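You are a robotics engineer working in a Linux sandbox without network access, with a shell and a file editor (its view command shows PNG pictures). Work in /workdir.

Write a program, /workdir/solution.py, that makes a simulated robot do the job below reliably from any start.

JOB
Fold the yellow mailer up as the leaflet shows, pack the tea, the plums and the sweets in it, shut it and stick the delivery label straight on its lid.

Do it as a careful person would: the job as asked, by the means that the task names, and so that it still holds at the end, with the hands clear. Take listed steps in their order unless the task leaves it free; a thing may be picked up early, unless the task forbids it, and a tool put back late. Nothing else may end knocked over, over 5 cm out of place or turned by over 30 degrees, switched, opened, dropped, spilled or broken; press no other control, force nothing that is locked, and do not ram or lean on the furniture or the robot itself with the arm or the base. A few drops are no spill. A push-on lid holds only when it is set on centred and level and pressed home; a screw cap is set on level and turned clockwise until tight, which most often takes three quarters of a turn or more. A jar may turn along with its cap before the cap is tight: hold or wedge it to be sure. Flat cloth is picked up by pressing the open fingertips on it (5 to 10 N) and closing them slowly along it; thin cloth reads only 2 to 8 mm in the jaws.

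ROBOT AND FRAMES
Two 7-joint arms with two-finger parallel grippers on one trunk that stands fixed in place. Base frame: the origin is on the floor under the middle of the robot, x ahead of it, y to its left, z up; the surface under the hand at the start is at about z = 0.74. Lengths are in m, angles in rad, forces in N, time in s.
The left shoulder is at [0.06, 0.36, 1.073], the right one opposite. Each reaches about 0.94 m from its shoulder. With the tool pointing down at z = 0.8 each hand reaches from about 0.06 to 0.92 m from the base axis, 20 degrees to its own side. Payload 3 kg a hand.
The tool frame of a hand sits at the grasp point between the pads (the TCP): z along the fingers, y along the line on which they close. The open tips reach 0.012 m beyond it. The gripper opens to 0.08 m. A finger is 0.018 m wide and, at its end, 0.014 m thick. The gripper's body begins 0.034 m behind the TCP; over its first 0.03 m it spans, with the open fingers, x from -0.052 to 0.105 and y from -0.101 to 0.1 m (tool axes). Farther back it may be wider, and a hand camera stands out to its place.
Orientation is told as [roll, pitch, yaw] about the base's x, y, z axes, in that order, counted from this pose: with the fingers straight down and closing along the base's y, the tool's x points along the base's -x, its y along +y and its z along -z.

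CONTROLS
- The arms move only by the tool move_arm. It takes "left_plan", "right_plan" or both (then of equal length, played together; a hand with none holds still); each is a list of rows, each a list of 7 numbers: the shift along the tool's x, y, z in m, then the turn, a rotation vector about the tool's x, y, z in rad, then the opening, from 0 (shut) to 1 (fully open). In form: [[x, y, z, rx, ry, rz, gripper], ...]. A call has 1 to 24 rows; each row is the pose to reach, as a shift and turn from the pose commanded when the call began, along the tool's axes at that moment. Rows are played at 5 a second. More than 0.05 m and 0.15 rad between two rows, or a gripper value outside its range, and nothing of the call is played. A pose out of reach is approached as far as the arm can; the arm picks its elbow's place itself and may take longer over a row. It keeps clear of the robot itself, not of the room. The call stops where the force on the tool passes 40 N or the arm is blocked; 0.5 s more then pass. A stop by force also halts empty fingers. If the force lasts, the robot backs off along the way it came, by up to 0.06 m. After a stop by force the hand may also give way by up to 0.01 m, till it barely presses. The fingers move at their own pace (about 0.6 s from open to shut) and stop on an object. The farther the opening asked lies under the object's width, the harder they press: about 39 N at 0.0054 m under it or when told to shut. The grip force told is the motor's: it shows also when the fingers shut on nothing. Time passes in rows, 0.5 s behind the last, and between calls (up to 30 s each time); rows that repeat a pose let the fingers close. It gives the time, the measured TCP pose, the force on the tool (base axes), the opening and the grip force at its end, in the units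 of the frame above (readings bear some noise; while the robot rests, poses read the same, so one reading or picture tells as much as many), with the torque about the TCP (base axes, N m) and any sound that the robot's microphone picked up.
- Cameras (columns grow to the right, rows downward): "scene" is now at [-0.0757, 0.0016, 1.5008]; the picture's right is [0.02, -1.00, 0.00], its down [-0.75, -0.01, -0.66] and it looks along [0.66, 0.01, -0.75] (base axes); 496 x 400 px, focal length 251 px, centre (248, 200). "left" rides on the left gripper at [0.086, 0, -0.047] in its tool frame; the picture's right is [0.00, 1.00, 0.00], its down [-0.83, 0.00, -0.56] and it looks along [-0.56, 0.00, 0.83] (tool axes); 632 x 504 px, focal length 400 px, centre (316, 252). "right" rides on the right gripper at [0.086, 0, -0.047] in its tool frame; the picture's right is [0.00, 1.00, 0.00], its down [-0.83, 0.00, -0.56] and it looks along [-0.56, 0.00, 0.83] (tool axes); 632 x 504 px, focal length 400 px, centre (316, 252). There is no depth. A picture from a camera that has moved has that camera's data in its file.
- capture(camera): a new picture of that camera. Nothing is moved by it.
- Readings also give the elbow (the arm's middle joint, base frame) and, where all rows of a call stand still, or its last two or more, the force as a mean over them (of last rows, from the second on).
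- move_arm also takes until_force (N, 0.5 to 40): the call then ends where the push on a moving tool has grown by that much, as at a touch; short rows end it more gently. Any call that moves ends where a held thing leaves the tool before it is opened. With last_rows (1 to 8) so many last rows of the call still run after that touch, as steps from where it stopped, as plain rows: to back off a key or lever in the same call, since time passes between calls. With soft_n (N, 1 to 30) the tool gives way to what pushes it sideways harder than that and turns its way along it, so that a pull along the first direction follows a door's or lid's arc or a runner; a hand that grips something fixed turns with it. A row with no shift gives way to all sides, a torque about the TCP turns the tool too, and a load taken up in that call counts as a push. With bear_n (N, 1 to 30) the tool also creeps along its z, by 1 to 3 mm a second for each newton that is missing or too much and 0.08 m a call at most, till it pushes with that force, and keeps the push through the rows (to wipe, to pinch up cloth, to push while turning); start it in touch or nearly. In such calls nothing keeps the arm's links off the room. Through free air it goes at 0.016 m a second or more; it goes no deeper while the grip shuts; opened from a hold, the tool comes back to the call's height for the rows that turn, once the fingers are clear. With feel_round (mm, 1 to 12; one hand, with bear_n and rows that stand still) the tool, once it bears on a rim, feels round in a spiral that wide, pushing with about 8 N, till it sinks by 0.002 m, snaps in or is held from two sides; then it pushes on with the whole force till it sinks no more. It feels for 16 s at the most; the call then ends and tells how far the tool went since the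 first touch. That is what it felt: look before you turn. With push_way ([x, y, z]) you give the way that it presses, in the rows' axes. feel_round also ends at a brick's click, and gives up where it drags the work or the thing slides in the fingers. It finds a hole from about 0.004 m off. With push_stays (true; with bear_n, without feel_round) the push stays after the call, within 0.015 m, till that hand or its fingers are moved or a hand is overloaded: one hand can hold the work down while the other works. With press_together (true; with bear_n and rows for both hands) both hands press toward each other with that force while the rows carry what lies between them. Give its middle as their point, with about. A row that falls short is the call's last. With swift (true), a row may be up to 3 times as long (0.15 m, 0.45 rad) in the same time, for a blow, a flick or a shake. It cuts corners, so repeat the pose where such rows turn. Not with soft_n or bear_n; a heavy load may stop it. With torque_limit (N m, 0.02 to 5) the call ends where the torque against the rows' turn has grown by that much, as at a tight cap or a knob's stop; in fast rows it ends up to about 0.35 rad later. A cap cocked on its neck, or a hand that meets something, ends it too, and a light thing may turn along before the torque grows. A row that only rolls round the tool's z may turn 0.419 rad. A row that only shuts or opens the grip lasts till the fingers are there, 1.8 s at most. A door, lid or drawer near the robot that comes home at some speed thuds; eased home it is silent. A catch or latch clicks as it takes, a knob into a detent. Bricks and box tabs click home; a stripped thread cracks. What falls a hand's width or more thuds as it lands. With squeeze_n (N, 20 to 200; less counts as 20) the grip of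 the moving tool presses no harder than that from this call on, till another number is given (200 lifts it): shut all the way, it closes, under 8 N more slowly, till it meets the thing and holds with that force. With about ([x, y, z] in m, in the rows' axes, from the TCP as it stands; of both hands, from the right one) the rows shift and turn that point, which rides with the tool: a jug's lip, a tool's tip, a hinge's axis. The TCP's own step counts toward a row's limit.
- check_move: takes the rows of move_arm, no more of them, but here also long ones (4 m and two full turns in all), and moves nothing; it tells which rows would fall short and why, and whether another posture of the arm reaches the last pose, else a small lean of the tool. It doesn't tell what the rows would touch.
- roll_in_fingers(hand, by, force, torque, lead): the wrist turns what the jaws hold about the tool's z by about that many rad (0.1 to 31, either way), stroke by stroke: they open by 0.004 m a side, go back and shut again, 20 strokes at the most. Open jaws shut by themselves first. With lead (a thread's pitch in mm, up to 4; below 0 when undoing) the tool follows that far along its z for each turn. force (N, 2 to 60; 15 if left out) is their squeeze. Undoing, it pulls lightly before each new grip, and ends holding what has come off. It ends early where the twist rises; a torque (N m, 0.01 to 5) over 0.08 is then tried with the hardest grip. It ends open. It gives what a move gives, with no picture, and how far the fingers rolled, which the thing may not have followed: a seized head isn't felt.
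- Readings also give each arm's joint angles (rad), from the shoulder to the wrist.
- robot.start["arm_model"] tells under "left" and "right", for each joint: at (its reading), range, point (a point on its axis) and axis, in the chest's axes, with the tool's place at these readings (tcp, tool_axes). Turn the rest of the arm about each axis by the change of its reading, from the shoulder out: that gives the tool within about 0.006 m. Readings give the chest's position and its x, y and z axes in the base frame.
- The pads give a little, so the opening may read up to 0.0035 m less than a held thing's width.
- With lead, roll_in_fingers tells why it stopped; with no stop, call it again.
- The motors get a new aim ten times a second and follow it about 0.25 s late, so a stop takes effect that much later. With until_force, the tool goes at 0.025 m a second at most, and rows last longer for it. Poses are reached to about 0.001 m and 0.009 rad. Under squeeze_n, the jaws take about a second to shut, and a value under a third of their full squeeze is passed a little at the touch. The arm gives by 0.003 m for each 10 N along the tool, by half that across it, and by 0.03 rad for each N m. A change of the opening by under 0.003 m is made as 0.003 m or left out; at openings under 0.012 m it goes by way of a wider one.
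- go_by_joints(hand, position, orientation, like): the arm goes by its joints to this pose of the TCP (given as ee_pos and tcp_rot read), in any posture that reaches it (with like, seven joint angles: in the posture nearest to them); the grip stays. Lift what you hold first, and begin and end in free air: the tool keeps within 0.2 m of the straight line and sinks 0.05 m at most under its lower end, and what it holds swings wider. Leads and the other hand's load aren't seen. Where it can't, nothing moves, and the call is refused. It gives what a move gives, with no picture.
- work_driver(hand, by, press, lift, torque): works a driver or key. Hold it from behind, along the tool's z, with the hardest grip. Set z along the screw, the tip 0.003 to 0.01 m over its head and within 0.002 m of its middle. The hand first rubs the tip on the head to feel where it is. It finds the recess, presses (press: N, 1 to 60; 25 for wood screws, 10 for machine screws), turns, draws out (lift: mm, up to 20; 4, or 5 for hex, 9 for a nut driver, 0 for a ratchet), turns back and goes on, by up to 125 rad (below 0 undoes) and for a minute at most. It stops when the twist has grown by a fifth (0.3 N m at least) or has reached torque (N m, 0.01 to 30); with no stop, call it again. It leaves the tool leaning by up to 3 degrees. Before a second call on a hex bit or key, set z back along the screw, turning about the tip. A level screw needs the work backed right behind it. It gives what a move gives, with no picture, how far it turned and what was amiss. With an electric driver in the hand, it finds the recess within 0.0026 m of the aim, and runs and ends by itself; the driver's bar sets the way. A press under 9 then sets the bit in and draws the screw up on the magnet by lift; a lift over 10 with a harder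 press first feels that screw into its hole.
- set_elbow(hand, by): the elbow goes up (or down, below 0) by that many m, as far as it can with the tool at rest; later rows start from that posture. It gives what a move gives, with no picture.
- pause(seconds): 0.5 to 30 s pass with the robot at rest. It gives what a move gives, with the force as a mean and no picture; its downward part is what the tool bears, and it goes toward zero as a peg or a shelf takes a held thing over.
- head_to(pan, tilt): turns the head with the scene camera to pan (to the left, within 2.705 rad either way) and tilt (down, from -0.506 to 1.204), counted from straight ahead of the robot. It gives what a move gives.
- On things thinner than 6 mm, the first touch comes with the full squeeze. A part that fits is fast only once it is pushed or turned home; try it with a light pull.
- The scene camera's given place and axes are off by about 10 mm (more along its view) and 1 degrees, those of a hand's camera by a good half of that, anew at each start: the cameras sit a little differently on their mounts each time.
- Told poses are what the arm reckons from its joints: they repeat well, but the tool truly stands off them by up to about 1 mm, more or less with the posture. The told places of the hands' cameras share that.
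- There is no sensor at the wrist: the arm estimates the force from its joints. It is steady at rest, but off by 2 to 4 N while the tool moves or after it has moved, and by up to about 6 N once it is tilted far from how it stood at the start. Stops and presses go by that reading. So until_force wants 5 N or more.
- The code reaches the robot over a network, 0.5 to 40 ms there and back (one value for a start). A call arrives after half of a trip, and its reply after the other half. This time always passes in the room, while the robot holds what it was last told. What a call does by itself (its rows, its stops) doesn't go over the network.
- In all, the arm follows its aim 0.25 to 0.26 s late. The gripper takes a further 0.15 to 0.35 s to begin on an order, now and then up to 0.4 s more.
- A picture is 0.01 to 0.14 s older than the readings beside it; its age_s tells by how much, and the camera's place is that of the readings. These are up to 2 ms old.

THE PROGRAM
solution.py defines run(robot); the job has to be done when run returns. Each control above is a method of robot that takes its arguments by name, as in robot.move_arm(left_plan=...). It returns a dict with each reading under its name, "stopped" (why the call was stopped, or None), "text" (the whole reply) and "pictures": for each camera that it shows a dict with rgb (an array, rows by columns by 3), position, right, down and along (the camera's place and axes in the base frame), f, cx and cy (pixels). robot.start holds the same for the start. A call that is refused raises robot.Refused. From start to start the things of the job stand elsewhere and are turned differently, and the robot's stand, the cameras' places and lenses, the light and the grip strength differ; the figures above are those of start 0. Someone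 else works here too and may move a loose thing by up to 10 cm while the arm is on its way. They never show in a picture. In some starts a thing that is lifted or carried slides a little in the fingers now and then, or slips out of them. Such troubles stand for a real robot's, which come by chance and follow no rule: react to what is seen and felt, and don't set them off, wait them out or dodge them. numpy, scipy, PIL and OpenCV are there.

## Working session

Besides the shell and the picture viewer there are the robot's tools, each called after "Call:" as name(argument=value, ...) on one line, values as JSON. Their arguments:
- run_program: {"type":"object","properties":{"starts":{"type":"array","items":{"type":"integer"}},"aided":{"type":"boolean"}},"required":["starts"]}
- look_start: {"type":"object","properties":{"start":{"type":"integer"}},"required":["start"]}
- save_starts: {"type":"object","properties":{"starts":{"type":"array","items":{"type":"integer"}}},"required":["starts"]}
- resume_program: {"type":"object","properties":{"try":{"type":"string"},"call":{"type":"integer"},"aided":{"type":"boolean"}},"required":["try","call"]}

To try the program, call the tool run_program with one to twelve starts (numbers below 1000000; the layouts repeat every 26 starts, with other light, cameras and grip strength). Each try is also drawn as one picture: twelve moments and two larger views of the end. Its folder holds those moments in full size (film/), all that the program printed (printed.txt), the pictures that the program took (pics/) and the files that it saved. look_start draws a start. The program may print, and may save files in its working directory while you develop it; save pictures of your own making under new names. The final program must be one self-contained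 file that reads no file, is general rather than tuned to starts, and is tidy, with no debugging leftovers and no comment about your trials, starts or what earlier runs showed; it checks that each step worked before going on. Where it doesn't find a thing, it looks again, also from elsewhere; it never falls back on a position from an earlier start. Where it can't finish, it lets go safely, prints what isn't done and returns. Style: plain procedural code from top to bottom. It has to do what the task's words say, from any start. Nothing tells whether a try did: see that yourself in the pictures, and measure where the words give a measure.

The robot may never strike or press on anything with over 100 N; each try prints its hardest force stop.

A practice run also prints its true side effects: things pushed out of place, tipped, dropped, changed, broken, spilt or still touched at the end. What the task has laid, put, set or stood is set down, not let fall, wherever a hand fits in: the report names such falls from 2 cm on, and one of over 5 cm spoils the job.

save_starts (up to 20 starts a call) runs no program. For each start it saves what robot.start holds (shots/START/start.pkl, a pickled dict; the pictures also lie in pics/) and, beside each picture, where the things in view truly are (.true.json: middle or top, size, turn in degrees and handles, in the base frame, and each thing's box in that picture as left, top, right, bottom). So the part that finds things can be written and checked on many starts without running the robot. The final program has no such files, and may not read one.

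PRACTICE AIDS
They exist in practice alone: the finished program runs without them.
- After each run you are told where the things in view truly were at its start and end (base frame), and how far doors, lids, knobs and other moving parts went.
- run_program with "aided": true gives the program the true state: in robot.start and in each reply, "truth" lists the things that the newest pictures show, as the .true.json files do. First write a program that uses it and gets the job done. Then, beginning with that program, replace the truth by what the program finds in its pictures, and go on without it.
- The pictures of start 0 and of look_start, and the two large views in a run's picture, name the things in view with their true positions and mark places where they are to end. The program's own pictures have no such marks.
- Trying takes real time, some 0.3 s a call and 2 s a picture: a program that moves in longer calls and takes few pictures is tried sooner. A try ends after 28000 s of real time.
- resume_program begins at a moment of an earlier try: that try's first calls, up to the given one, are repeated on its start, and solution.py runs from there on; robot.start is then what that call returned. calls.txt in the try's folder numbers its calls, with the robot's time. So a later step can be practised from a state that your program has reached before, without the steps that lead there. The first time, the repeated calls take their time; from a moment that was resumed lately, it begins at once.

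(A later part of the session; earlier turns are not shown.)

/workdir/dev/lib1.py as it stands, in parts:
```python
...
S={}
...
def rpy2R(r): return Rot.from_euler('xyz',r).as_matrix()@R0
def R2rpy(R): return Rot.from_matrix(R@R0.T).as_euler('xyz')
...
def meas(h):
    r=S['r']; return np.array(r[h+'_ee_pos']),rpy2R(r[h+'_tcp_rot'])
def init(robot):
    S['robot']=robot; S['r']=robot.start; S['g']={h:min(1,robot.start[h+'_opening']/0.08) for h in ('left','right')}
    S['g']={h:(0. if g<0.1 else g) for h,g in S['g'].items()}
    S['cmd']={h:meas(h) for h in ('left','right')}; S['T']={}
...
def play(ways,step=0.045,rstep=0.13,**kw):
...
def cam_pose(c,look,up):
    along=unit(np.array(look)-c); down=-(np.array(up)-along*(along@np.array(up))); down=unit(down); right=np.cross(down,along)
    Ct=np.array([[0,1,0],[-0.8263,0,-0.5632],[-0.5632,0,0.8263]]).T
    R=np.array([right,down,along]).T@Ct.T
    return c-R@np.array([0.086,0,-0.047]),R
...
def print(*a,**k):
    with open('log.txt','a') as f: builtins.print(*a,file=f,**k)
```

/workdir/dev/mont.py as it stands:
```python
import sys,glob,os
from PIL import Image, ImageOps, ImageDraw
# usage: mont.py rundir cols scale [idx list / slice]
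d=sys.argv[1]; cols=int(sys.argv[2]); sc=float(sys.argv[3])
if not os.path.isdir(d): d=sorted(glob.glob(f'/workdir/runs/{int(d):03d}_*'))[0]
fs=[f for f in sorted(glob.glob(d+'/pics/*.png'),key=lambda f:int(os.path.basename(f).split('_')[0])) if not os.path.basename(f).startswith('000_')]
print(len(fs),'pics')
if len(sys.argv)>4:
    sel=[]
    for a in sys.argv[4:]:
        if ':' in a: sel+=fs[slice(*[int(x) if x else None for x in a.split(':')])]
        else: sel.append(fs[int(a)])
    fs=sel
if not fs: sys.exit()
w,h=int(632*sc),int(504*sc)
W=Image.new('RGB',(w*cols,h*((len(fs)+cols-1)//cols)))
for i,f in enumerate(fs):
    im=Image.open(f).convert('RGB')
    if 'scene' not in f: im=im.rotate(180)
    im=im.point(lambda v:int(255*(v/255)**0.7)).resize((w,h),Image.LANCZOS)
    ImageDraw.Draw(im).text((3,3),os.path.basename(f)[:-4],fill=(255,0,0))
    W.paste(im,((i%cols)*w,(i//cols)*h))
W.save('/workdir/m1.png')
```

View /workdir/m1.png

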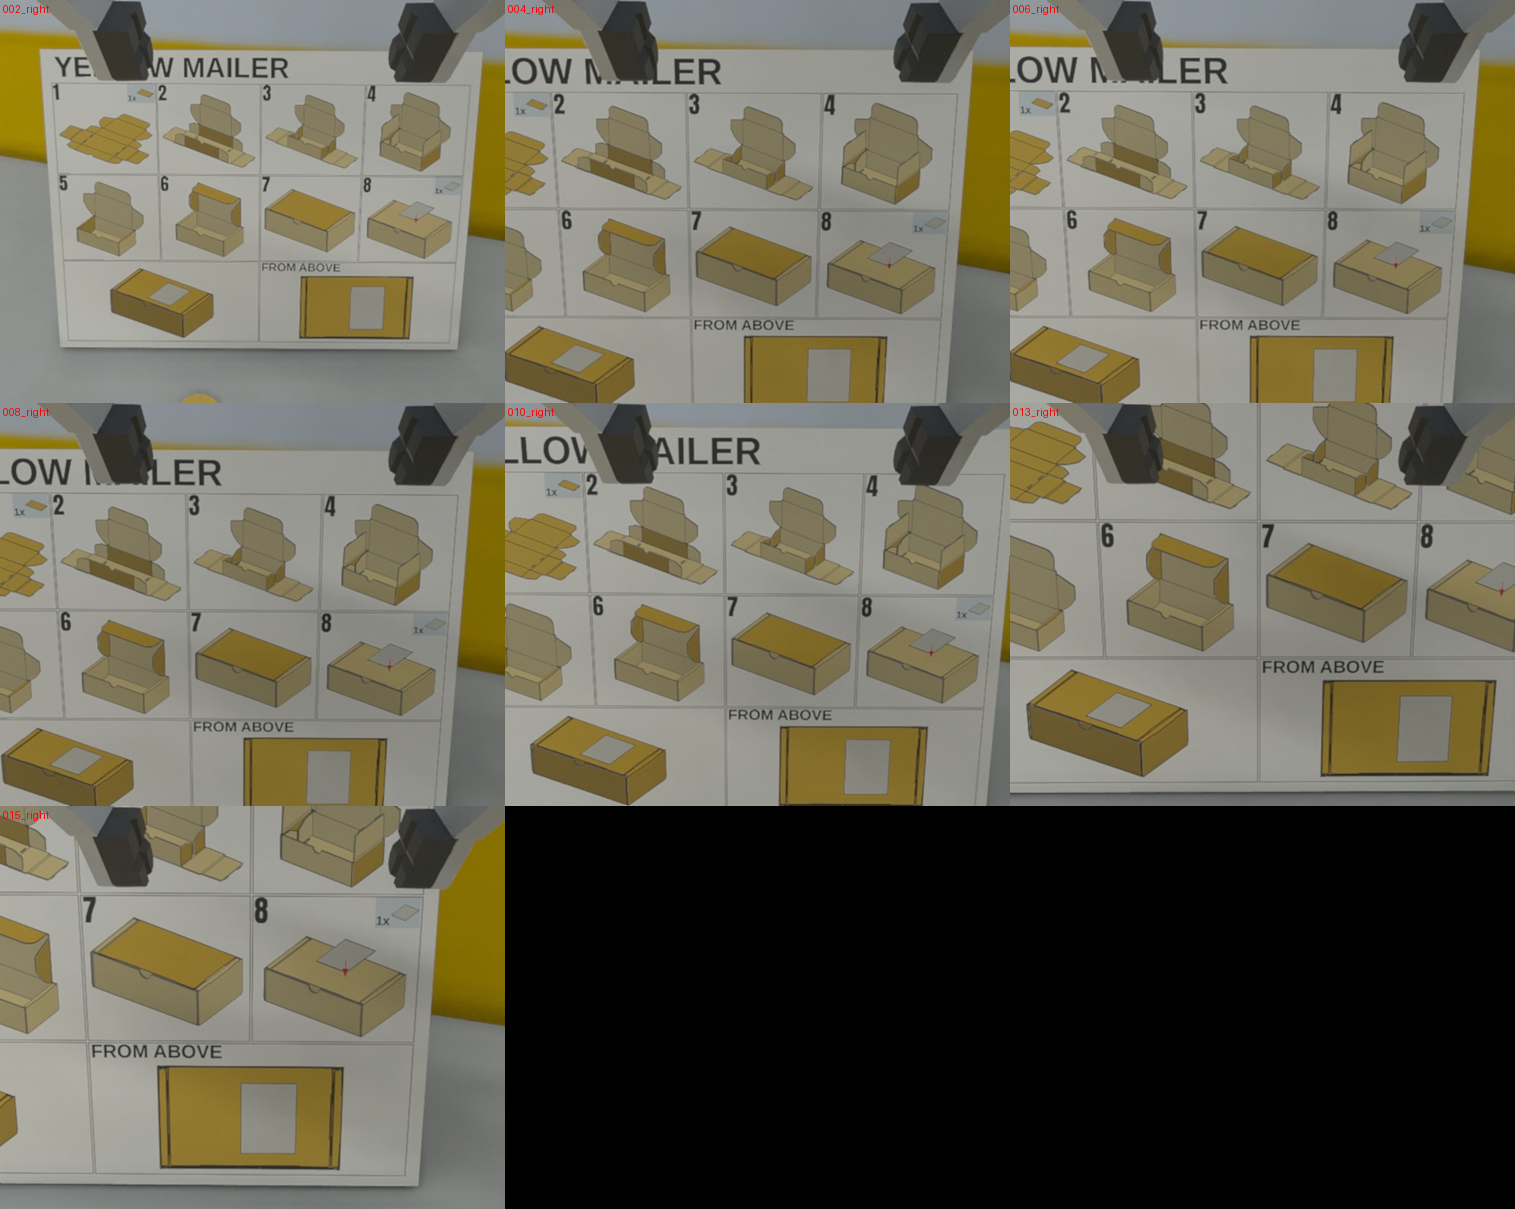

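```bash
cd /workdir; ls runs/0{05,07,08,09,10,15}*/pics | grep left.png; python3 - <<'E'
from PIL import Image
import glob
fs=[f for f in sorted(glob.glob('runs/*/pics/*_left.png')) if '/000_' not in f]
print(fs)
W=Image.new('RGB',(632*2,504*((len(fs[:4])+1)//2)))
for i,f in enumerate(fs[:4]): W.paste(Image.open(f).convert('RGB').rotate(180).point(lambda v:int(255*(v/255)**0.7)),((i%2)*632,(i//2)*504))
W.save('m1.png')
E
```

```text
000_left.png
037_left.png
000_left.png
000_left.png
000_left.png
000_left.png
162_left.png
['runs/005_start7/pics/037_left.png', 'runs/015_start7/pics/162_left.png', 'runs/016_start7/pics/182_left.png', 'runs/017_start7/pics/185_left.png', 'runs/018_start7/pics/187_left.png', 'runs/019_start7/pics/189_left.png']
```

View /workdir/m1.png

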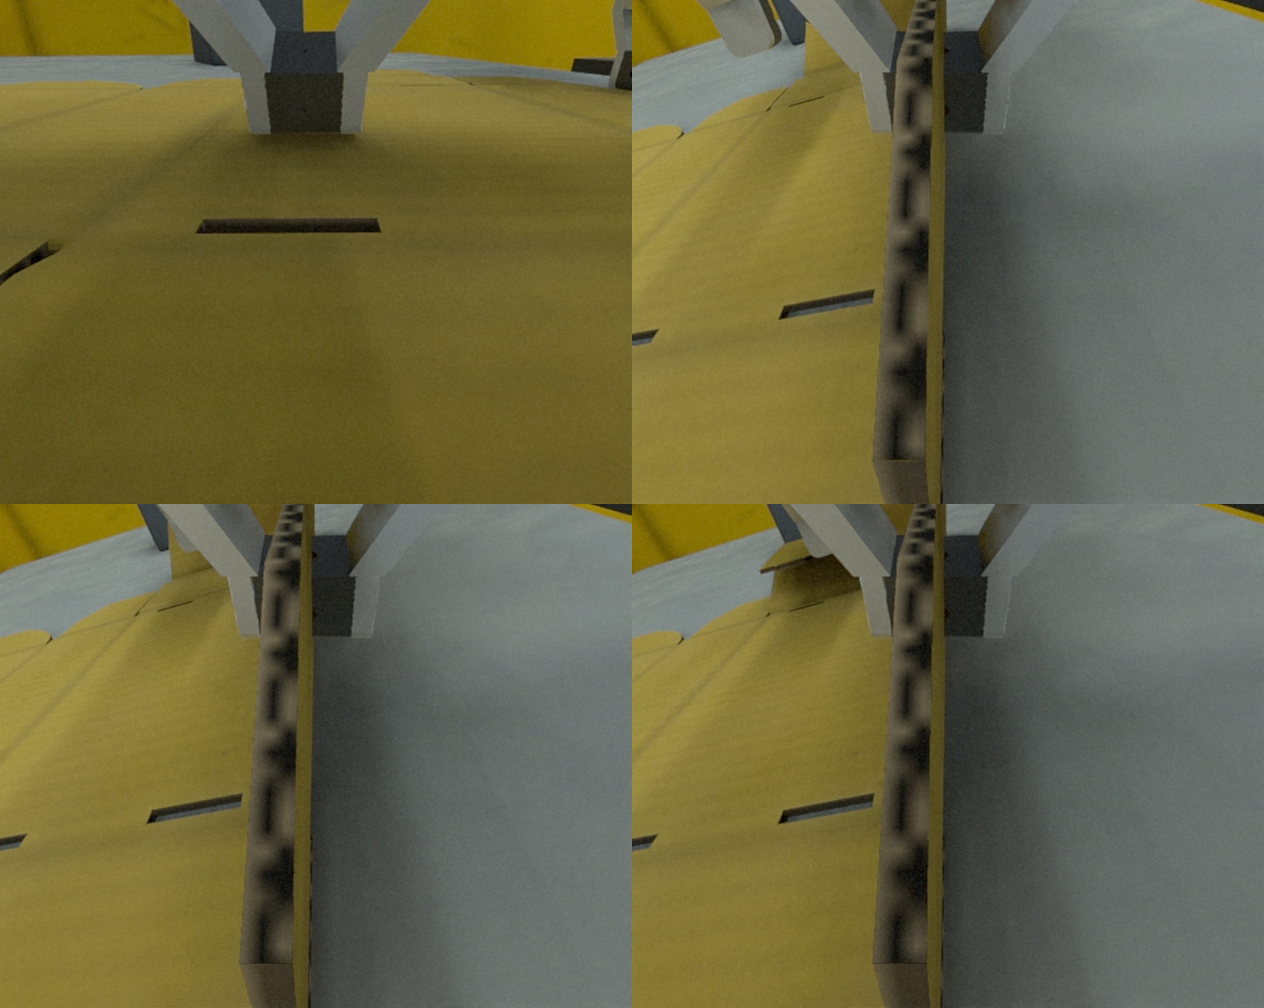

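```bash
cd /workdir; cat dev/lib1.py > solution.py; cat >> solution.py <<'E'
def run(robot):
    t0=time.time(); print('wall start',t0)
    init(robot)
    P=np.array([0.5,0.05,0.95])
    for yaw in (0,90):
        RL=rpy2R([0,0,-yaw*D])
        p,R=cam_pose(P+[0,-0.3,0.05],P+[0,0,0.05],[0,0,-1])
        play({'right':[(np.array([0.5,-0.3,1.05]),rpy2R([0,0,0]),1)]}) if yaw==0 else None
        play({'left':[(P,RL,1 if yaw else 0.3)]})
        if yaw==0:
            r=robot.go_by_joints(hand='right',position=[float(x) for x in p],orientation=[float(x) for x in R2rpy(R)]); S['r']=r; S['cmd']['right']=meas('right')
        robot.capture(camera='right'); print(meas('left'),S['r']['left_opening'])
    S['r']=robot.pause(seconds=20)
    print('wall end',time.time(),time.time()-t0,S['r']['t'])
E
```

```text
(no output)
```

Call:
run_program(starts=[7,33,59])

```text
start 7: the program ran to its end; ended at 32 s after 7 calls; force stops 0; side effects: none; picture: runs/027_start7/film.png
truly, at the start (base frame, m): yellow mailer middle [0.483, -0.07, 0.741], turned -92.0 degrees; tea middle [0.6, 0.191, 0.752], turned 150.0 degrees; yellow mailer inside top [0.487, -0.07, 0.743], turned -92.0 degrees; plums middle [0.604, 0.305, 0.751], turned 93.0 degrees; sweets middle [0.434, 0.243, 0.749], turned 127.0 degrees; delivery label middle [0.54, -0.504, 0.815], turned -68.0 degrees; yellow mailer right lid wing middle [0.654, -0.186, 0.741], turned to 0.0 degrees (shut 90.0, open 0.0); yellow mailer right back ear middle [0.565, -0.193, 0.741], turned to 0.0 degrees (shut 90.0, open 0.0); yellow mailer lid middle [0.657, -0.076, 0.741], turned to -0.0 degrees (shut 90.0, open 0.0); yellow mailer back wall middle [0.571, -0.073, 0.741], turned to -0.0 degrees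 (shut 90.0, open 0.0); yellow mailer right outer wall middle [0.478, -0.199, 0.741], turned to -0.0 degrees (shut 90.0, open 0.0); yellow mailer tuck flap middle [0.74, -0.08, 0.741], turned to -0.0 degrees (shut 90.0, open 0.0); yellow mailer right inner wall middle [0.475, -0.266, 0.741], turned to 0.0 degrees (shut 90.0, open 0.0); yellow mailer left inner wall middle [0.491, 0.126, 0.741], turned to 0.0 degrees (shut 90.0, open 0.0); yellow mailer left lid wing middle [0.662, 0.033, 0.741], turned to 0.0 degrees (shut 90.0, open 0.0); yellow mailer left wall top middle [0.489, 0.093, 0.741], turned to 0.0 degrees (shut 90.0, open 0.0)
truly, at the end (base frame, m): yellow mailer middle [0.483, -0.07, 0.741], turned -92.0 degrees; tea middle [0.6, 0.191, 0.752], turned 150.0 degrees; yellow mailer inside top [0.487, -0.07, 0.743], turned -92.0 degrees; plums middle [0.604, 0.305, 0.751], turned 93.0 degrees; sweets middle [0.434, 0.243, 0.749], turned 127.0 degrees; delivery label middle [0.54, -0.504, 0.815], turned -68.0 degrees; yellow mailer left outer wall middle [0.488, 0.059, 0.741], turned to -0.0 degrees (shut 90.0, open 0.0); yellow mailer left wall top middle [0.489, 0.093, 0.741], turned to 0.0 degrees (shut 90.0, open 0.0); yellow mailer left back ear middle [0.574, 0.047, 0.741], turned to 0.0 degrees (shut 90.0, open 0.0); yellow mailer left inner wall middle [0.491, 0.126, 0.741], turned to 0.0 degrees (shut 90.0, open 0.0); yellow mailer left front ear middle [0.401, 0.054, 0.741], turned to -0.0 degrees (shut 90.0, open 0.0); yellow mailer back wall middle [0.571, -0.073, 0.741], turned to -0.0 degrees (shut 90.0, open 0.0); yellow mailer front wall middle [0.395, -0.066, 0.741], turned to 0.0 degrees (shut 90.0, open 0.0); yellow mailer left lid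 wing middle [0.662, 0.033, 0.741], turned to 0.0 degrees (shut 90.0, open 0.0); yellow mailer lid middle [0.657, -0.076, 0.741], turned to -0.0 degrees (shut 90.0, open 0.0); yellow mailer right outer wall middle [0.478, -0.199, 0.741], turned to -0.0 degrees (shut 90.0, open 0.0)
truly, parts that move: yellow mailer right lid wing turns from 90 (shut) to 0 (open) degrees: 0 at the start, 0 to 0 on the way, 0 at the end; yellow mailer right back ear turns from 90 (shut) to 0 (open) degrees: 0 at the start, 0 to 0 on the way, 0 at the end; yellow mailer lid turns from 90 (shut) to 0 (open) degrees: -0 at the start, -0 to -0 on the way, -0 at the end; yellow mailer back wall turns from 90 (shut) to 0 (open) degrees: -0 at the start, -0 to -0 on the way, -0 at the end; yellow mailer right outer wall turns from 90 (shut) to 0 (open) degrees: -0 at the start, -0 to -0 on the way, -0 at the end; yellow mailer tuck flap turns from 90 (shut) to 0 (open) degrees: -0 at the start, -0 to -0 on the way, -0 at the end; yellow mailer right inner wall turns from 90 (shut) to 0 (open) degrees: 0 at the start, 0 to 0 on the way, 0 at the end; yellow mailer left inner wall turns from 90 (shut) to 0 (open) degrees: 0 at the start, 0 to 0 on the way, 0 at the end

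start 33: the program ran to its end; ended at 31 s after 7 calls; force stops 0; side effects: none; picture: runs/027_start33/film.png
truly, at the start (base frame, m): yellow mailer middle [0.483, -0.07, 0.741], turned -92.0 degrees; tea middle [0.6, 0.191, 0.752], turned 150.0 degrees; yellow mailer inside top [0.487, -0.07, 0.743], turned -92.0 degrees; plums middle [0.604, 0.305, 0.751], turned 93.0 degrees; sweets middle [0.434, 0.243, 0.749], turned 127.0 degrees; delivery label middle [0.54, -0.504, 0.815], turned -68.0 degrees; yellow mailer right back ear middle [0.565, -0.193, 0.741], turned to 0.0 degrees (shut 90.0, open 0.0); yellow mailer right lid wing middle [0.654, -0.186, 0.741], turned to 0.0 degrees (shut 90.0, open 0.0); yellow mailer left inner wall middle [0.491, 0.126, 0.741], turned to 0.0 degrees (shut 90.0, open 0.0); yellow mailer right inner wall middle [0.475, -0.266, 0.741], turned to 0.0 degrees (shut 90.0, open 0.0); yellow mailer left back ear middle [0.574, 0.047, 0.741], turned to 0.0 degrees (shut 90.0, open 0.0); label feeder middle [0.58, -0.488, 0.777], turned -68.0 degrees; yellow mailer left lid wing middle [0.662, 0.033, 0.741], turned to 0.0 degrees (shut 90.0, open 0.0); yellow mailer right outer wall middle [0.478, -0.199, 0.741], turned to -0.0 degrees (shut 90.0, open 0.0); yellow mailer left outer wall middle [0.488, 0.059, 0.741], turned to -0.0 degrees (shut 90.0, open 0.0); yellow mailer lid middle [0.657, -0.076, 0.741], turned to -0.0 degrees (shut 90.0, open 0.0)
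truly, at the end (base frame, m): yellow mailer middle [0.483, -0.07, 0.741], turned -92.0 degrees; tea middle [0.6, 0.191, 0.752], turned 150.0 degrees; yellow mailer inside top [0.487, -0.07, 0.743], turned -92.0 degrees; plums middle [0.604, 0.305, 0.751], turned 93.0 degrees; sweets middle [0.434, 0.243, 0.749], turned 127.0 degrees; delivery label middle [0.54, -0.504, 0.815], turned -68.0 degrees; yellow mailer left outer wall middle [0.488, 0.059, 0.741], turned to -0.0 degrees (shut 90.0, open 0.0); yellow mailer left back ear middle [0.574, 0.047, 0.741], turned to 0.0 degrees (shut 90.0, open 0.0); yellow mailer left inner wall middle [0.491, 0.126, 0.741], turned to 0.0 degrees (shut 90.0, open 0.0); yellow mailer left front ear middle [0.401, 0.054, 0.741], turned to -0.0 degrees (shut 90.0, open 0.0); yellow mailer back wall middle [0.571, -0.073, 0.741], turned to -0.0 degrees (shut 90.0, open 0.0); yellow mailer front wall middle [0.395, -0.066, 0.741], turned to 0.0 degrees (shut 90.0, open 0.0); yellow mailer left lid wing middle [0.662, 0.033, 0.741], turned to 0.0 degrees (shut 90.0, open 0.0); yellow mailer lid middle [0.657, -0.076, 0.741], turned to -0.0 degrees (shut 90.0, open 0.0); yellow mailer right outer wall middle [0.478, -0.199, 0.741], turned to -0.0 degrees (shut 90.0, open 0.0); yellow mailer right back ear middle [0.565, -0.193, 0.741], turned to 0.0 degrees (shut 90.0, open 0.0)
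truly, parts that move: yellow mailer right back ear turns from 90 (shut) to 0 (open) degrees: 0 at the start, 0 to 0 on the way, 0 at the end; yellow mailer right lid wing turns from 90 (shut) to 0 (open) degrees: 0 at the start, 0 to 0 on the way, 0 at the end; yellow mailer left inner wall turns from 90 (shut) to 0 (open) degrees: 0 at the start, 0 to 0 on the way, 0 at the end; yellow mailer right inner wall turns from 90 (shut) to 0 (open) degrees: 0 at the start, 0 to 0 on the way, 0 at the end; yellow mailer left back ear turns from 90 (shut) to 0 (open) degrees: 0 at the start, 0 to 0 on the way, 0 at the end; yellow mailer left lid wing turns from 90 (shut) to 0 (open) degrees: 0 at the start, 0 to 0 on the way, 0 at the end; yellow mailer right outer wall turns from 90 (shut) to 0 (open) degrees: -0 at the start, -0 to -0 on the way, -0 at the end; yellow mailer left outer wall turns from 90 (shut) to 0 (open) degrees: -0 at the start, -0 to -0 on the way, -0 at the end

start 59: the program ran to its end; ended at 29 s after 7 calls; force stops 0; side effects: none; picture: runs/027_start59/film.png
truly, at the start (base frame, m): yellow mailer middle [0.483, -0.07, 0.741], turned -92.0 degrees; tea middle [0.6, 0.191, 0.752], turned 150.0 degrees; yellow mailer inside top [0.487, -0.07, 0.743], turned -92.0 degrees; plums middle [0.604, 0.305, 0.751], turned 93.0 degrees; sweets middle [0.434, 0.243, 0.749], turned 127.0 degrees; delivery label middle [0.54, -0.504, 0.815], turned -68.0 degrees; yellow mailer right back ear middle [0.565, -0.193, 0.741], turned to 0.0 degrees (shut 90.0, open 0.0); yellow mailer right inner wall middle [0.475, -0.266, 0.741], turned to 0.0 degrees (shut 90.0, open 0.0); yellow mailer right wall top middle [0.477, -0.232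, 0.741], turned to 0.0 degrees (shut 90.0, open 0.0); yellow mailer right lid wing middle [0.654, -0.186, 0.741], turned to 0.0 degrees (shut 90.0, open 0.0); yellow mailer right outer wall middle [0.478, -0.199, 0.741], turned to -0.0 degrees (shut 90.0, open 0.0); yellow mailer left inner wall middle [0.491, 0.126, 0.741], turned to 0.0 degrees (shut 90.0, open 0.0); label feeder middle [0.58, -0.488, 0.777], turned -68.0 degrees; yellow mailer left wall top middle [0.489, 0.093, 0.741], turned to 0.0 degrees (shut 90.0, open 0.0); yellow mailer left back ear middle [0.574, 0.047, 0.741], turned to 0.0 degrees (shut 90.0, open 0.0); yellow mailer left outer wall middle [0.488, 0.059, 0.741], turned to -0.0 degrees (shut 90.0, open 0.0)
truly, at the end (base frame, m): yellow mailer middle [0.483, -0.07, 0.741], turned -92.0 degrees; tea middle [0.6, 0.191, 0.752], turned 150.0 degrees; yellow mailer inside top [0.487, -0.07, 0.743], turned -92.0 degrees; plums middle [0.604, 0.305, 0.751], turned 93.0 degrees; sweets middle [0.434, 0.243, 0.749], turned 127.0 degrees; delivery label middle [0.54, -0.504, 0.815], turned -68.0 degrees; yellow mailer left outer wall middle [0.488, 0.059, 0.741], turned to -0.0 degrees (shut 90.0, open 0.0); yellow mailer left wall top middle [0.489, 0.093, 0.741], turned to 0.0 degrees (shut 90.0, open 0.0); yellow mailer left back ear middle [0.574, 0.047, 0.741], turned to 0.0 degrees (shut 90.0, open 0.0); yellow mailer left inner wall middle [0.491, 0.126, 0.741], turned to 0.0 degrees (shut 90.0, open 0.0); yellow mailer left front ear middle [0.401, 0.054, 0.741], turned to -0.0 degrees (shut 90.0, open 0.0); yellow mailer back wall middle [0.571, -0.073, 0.741], turned to -0.0 degrees (shut 90.0, open 0.0); yellow mailer front wall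 middle [0.395, -0.066, 0.741], turned to 0.0 degrees (shut 90.0, open 0.0); yellow mailer left lid wing middle [0.662, 0.033, 0.741], turned to 0.0 degrees (shut 90.0, open 0.0); yellow mailer lid middle [0.657, -0.076, 0.741], turned to -0.0 degrees (shut 90.0, open 0.0); yellow mailer right outer wall middle [0.478, -0.199, 0.741], turned to -0.0 degrees (shut 90.0, open 0.0)
truly, parts that move: yellow mailer right back ear turns from 90 (shut) to 0 (open) degrees: 0 at the start, 0 to 0 on the way, 0 at the end; yellow mailer right inner wall turns from 90 (shut) to 0 (open) degrees: 0 at the start, 0 to 0 on the way, 0 at the end; yellow mailer right wall top turns from 90 (shut) to 0 (open) degrees: 0 at the start, 0 to 0 on the way, 0 at the end; yellow mailer right lid wing turns from 90 (shut) to 0 (open) degrees: 0 at the start, 0 to 0 on the way, 0 at the end; yellow mailer right outer wall turns from 90 (shut) to 0 (open) degrees: -0 at the start, -0 to -0 on the way, -0 at the end; yellow mailer left inner wall turns from 90 (shut) to 0 (open) degrees: 0 at the start, 0 to 0 on the way, 0 at the end; yellow mailer left wall top turns from 90 (shut) to 0 (open) degrees: 0 at the start, 0 to 0 on the way, 0 at the end; yellow mailer left back ear turns from 90 (shut) to 0 (open) degrees: 0 at the start, 0 to 0 on the way, 0 at the end
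```

```bash
cd /workdir; for d in runs/027*; do echo $d; cat $d/log.txt | grep wall; tail -3 $d/printed.txt; done; python3 dev/mont.py runs/027_start7 2 1.2
```

```text
runs/027_start33
wall start 1798809735.5144706
wall end 1798809755.5508063 20.036335945129395 30.7
runs/027_start59
wall start 1798809735.5521777
wall end 1798809754.8734362 19.321258783340454 29.5
runs/027_start7
wall start 1798809735.534934
wall end 1798809756.899604 21.364670515060425 31.6
2 pics
```

View /workdir/m1.png

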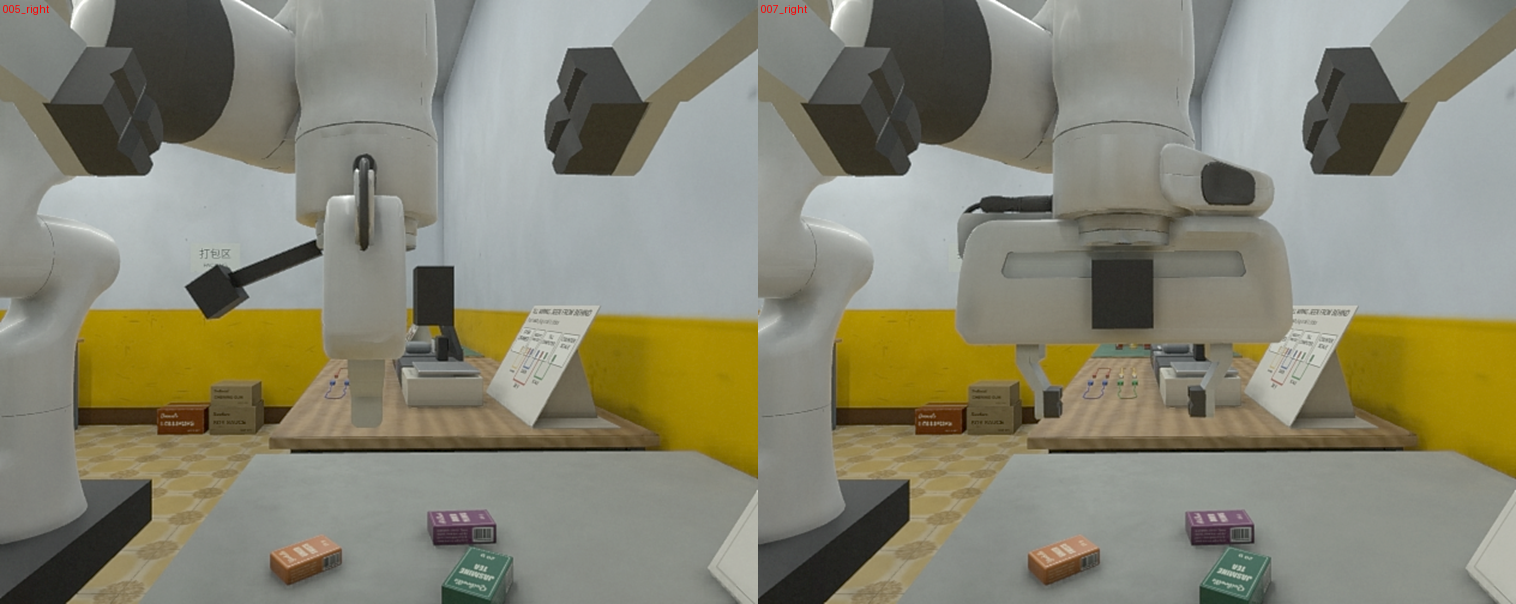

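```bash
cd /workdir; cat runs/027_start7/log.txt; ls runs/027_start7/pics; cat runs/027_start7/pics/004_right.json
```

```text
wall start 1798809735.534934
(array([0.4996, 0.0498, 0.9498]), array([[-1.   , -0.004, -0.002],
       [-0.004,  1.   ,  0.003],
       [ 0.002,  0.003, -1.   ]])) 0.0246
(array([0.4996, 0.0501, 0.9503]), array([[ 0.0052,  1.    ,  0.    ],
       [ 1.    , -0.0052,  0.004 ],
       [ 0.004 ,  0.    , -1.    ]])) 0.08
wall end 1798809756.899604 21.364670515060425 31.6
000_left.json
000_left.png
000_right.json
000_right.png
000_scene.json
000_scene.png
005_right.json
005_right.png
007_right.json
007_right.pngcat: runs/027_start7/pics/004_right.json: No such file or directory
```

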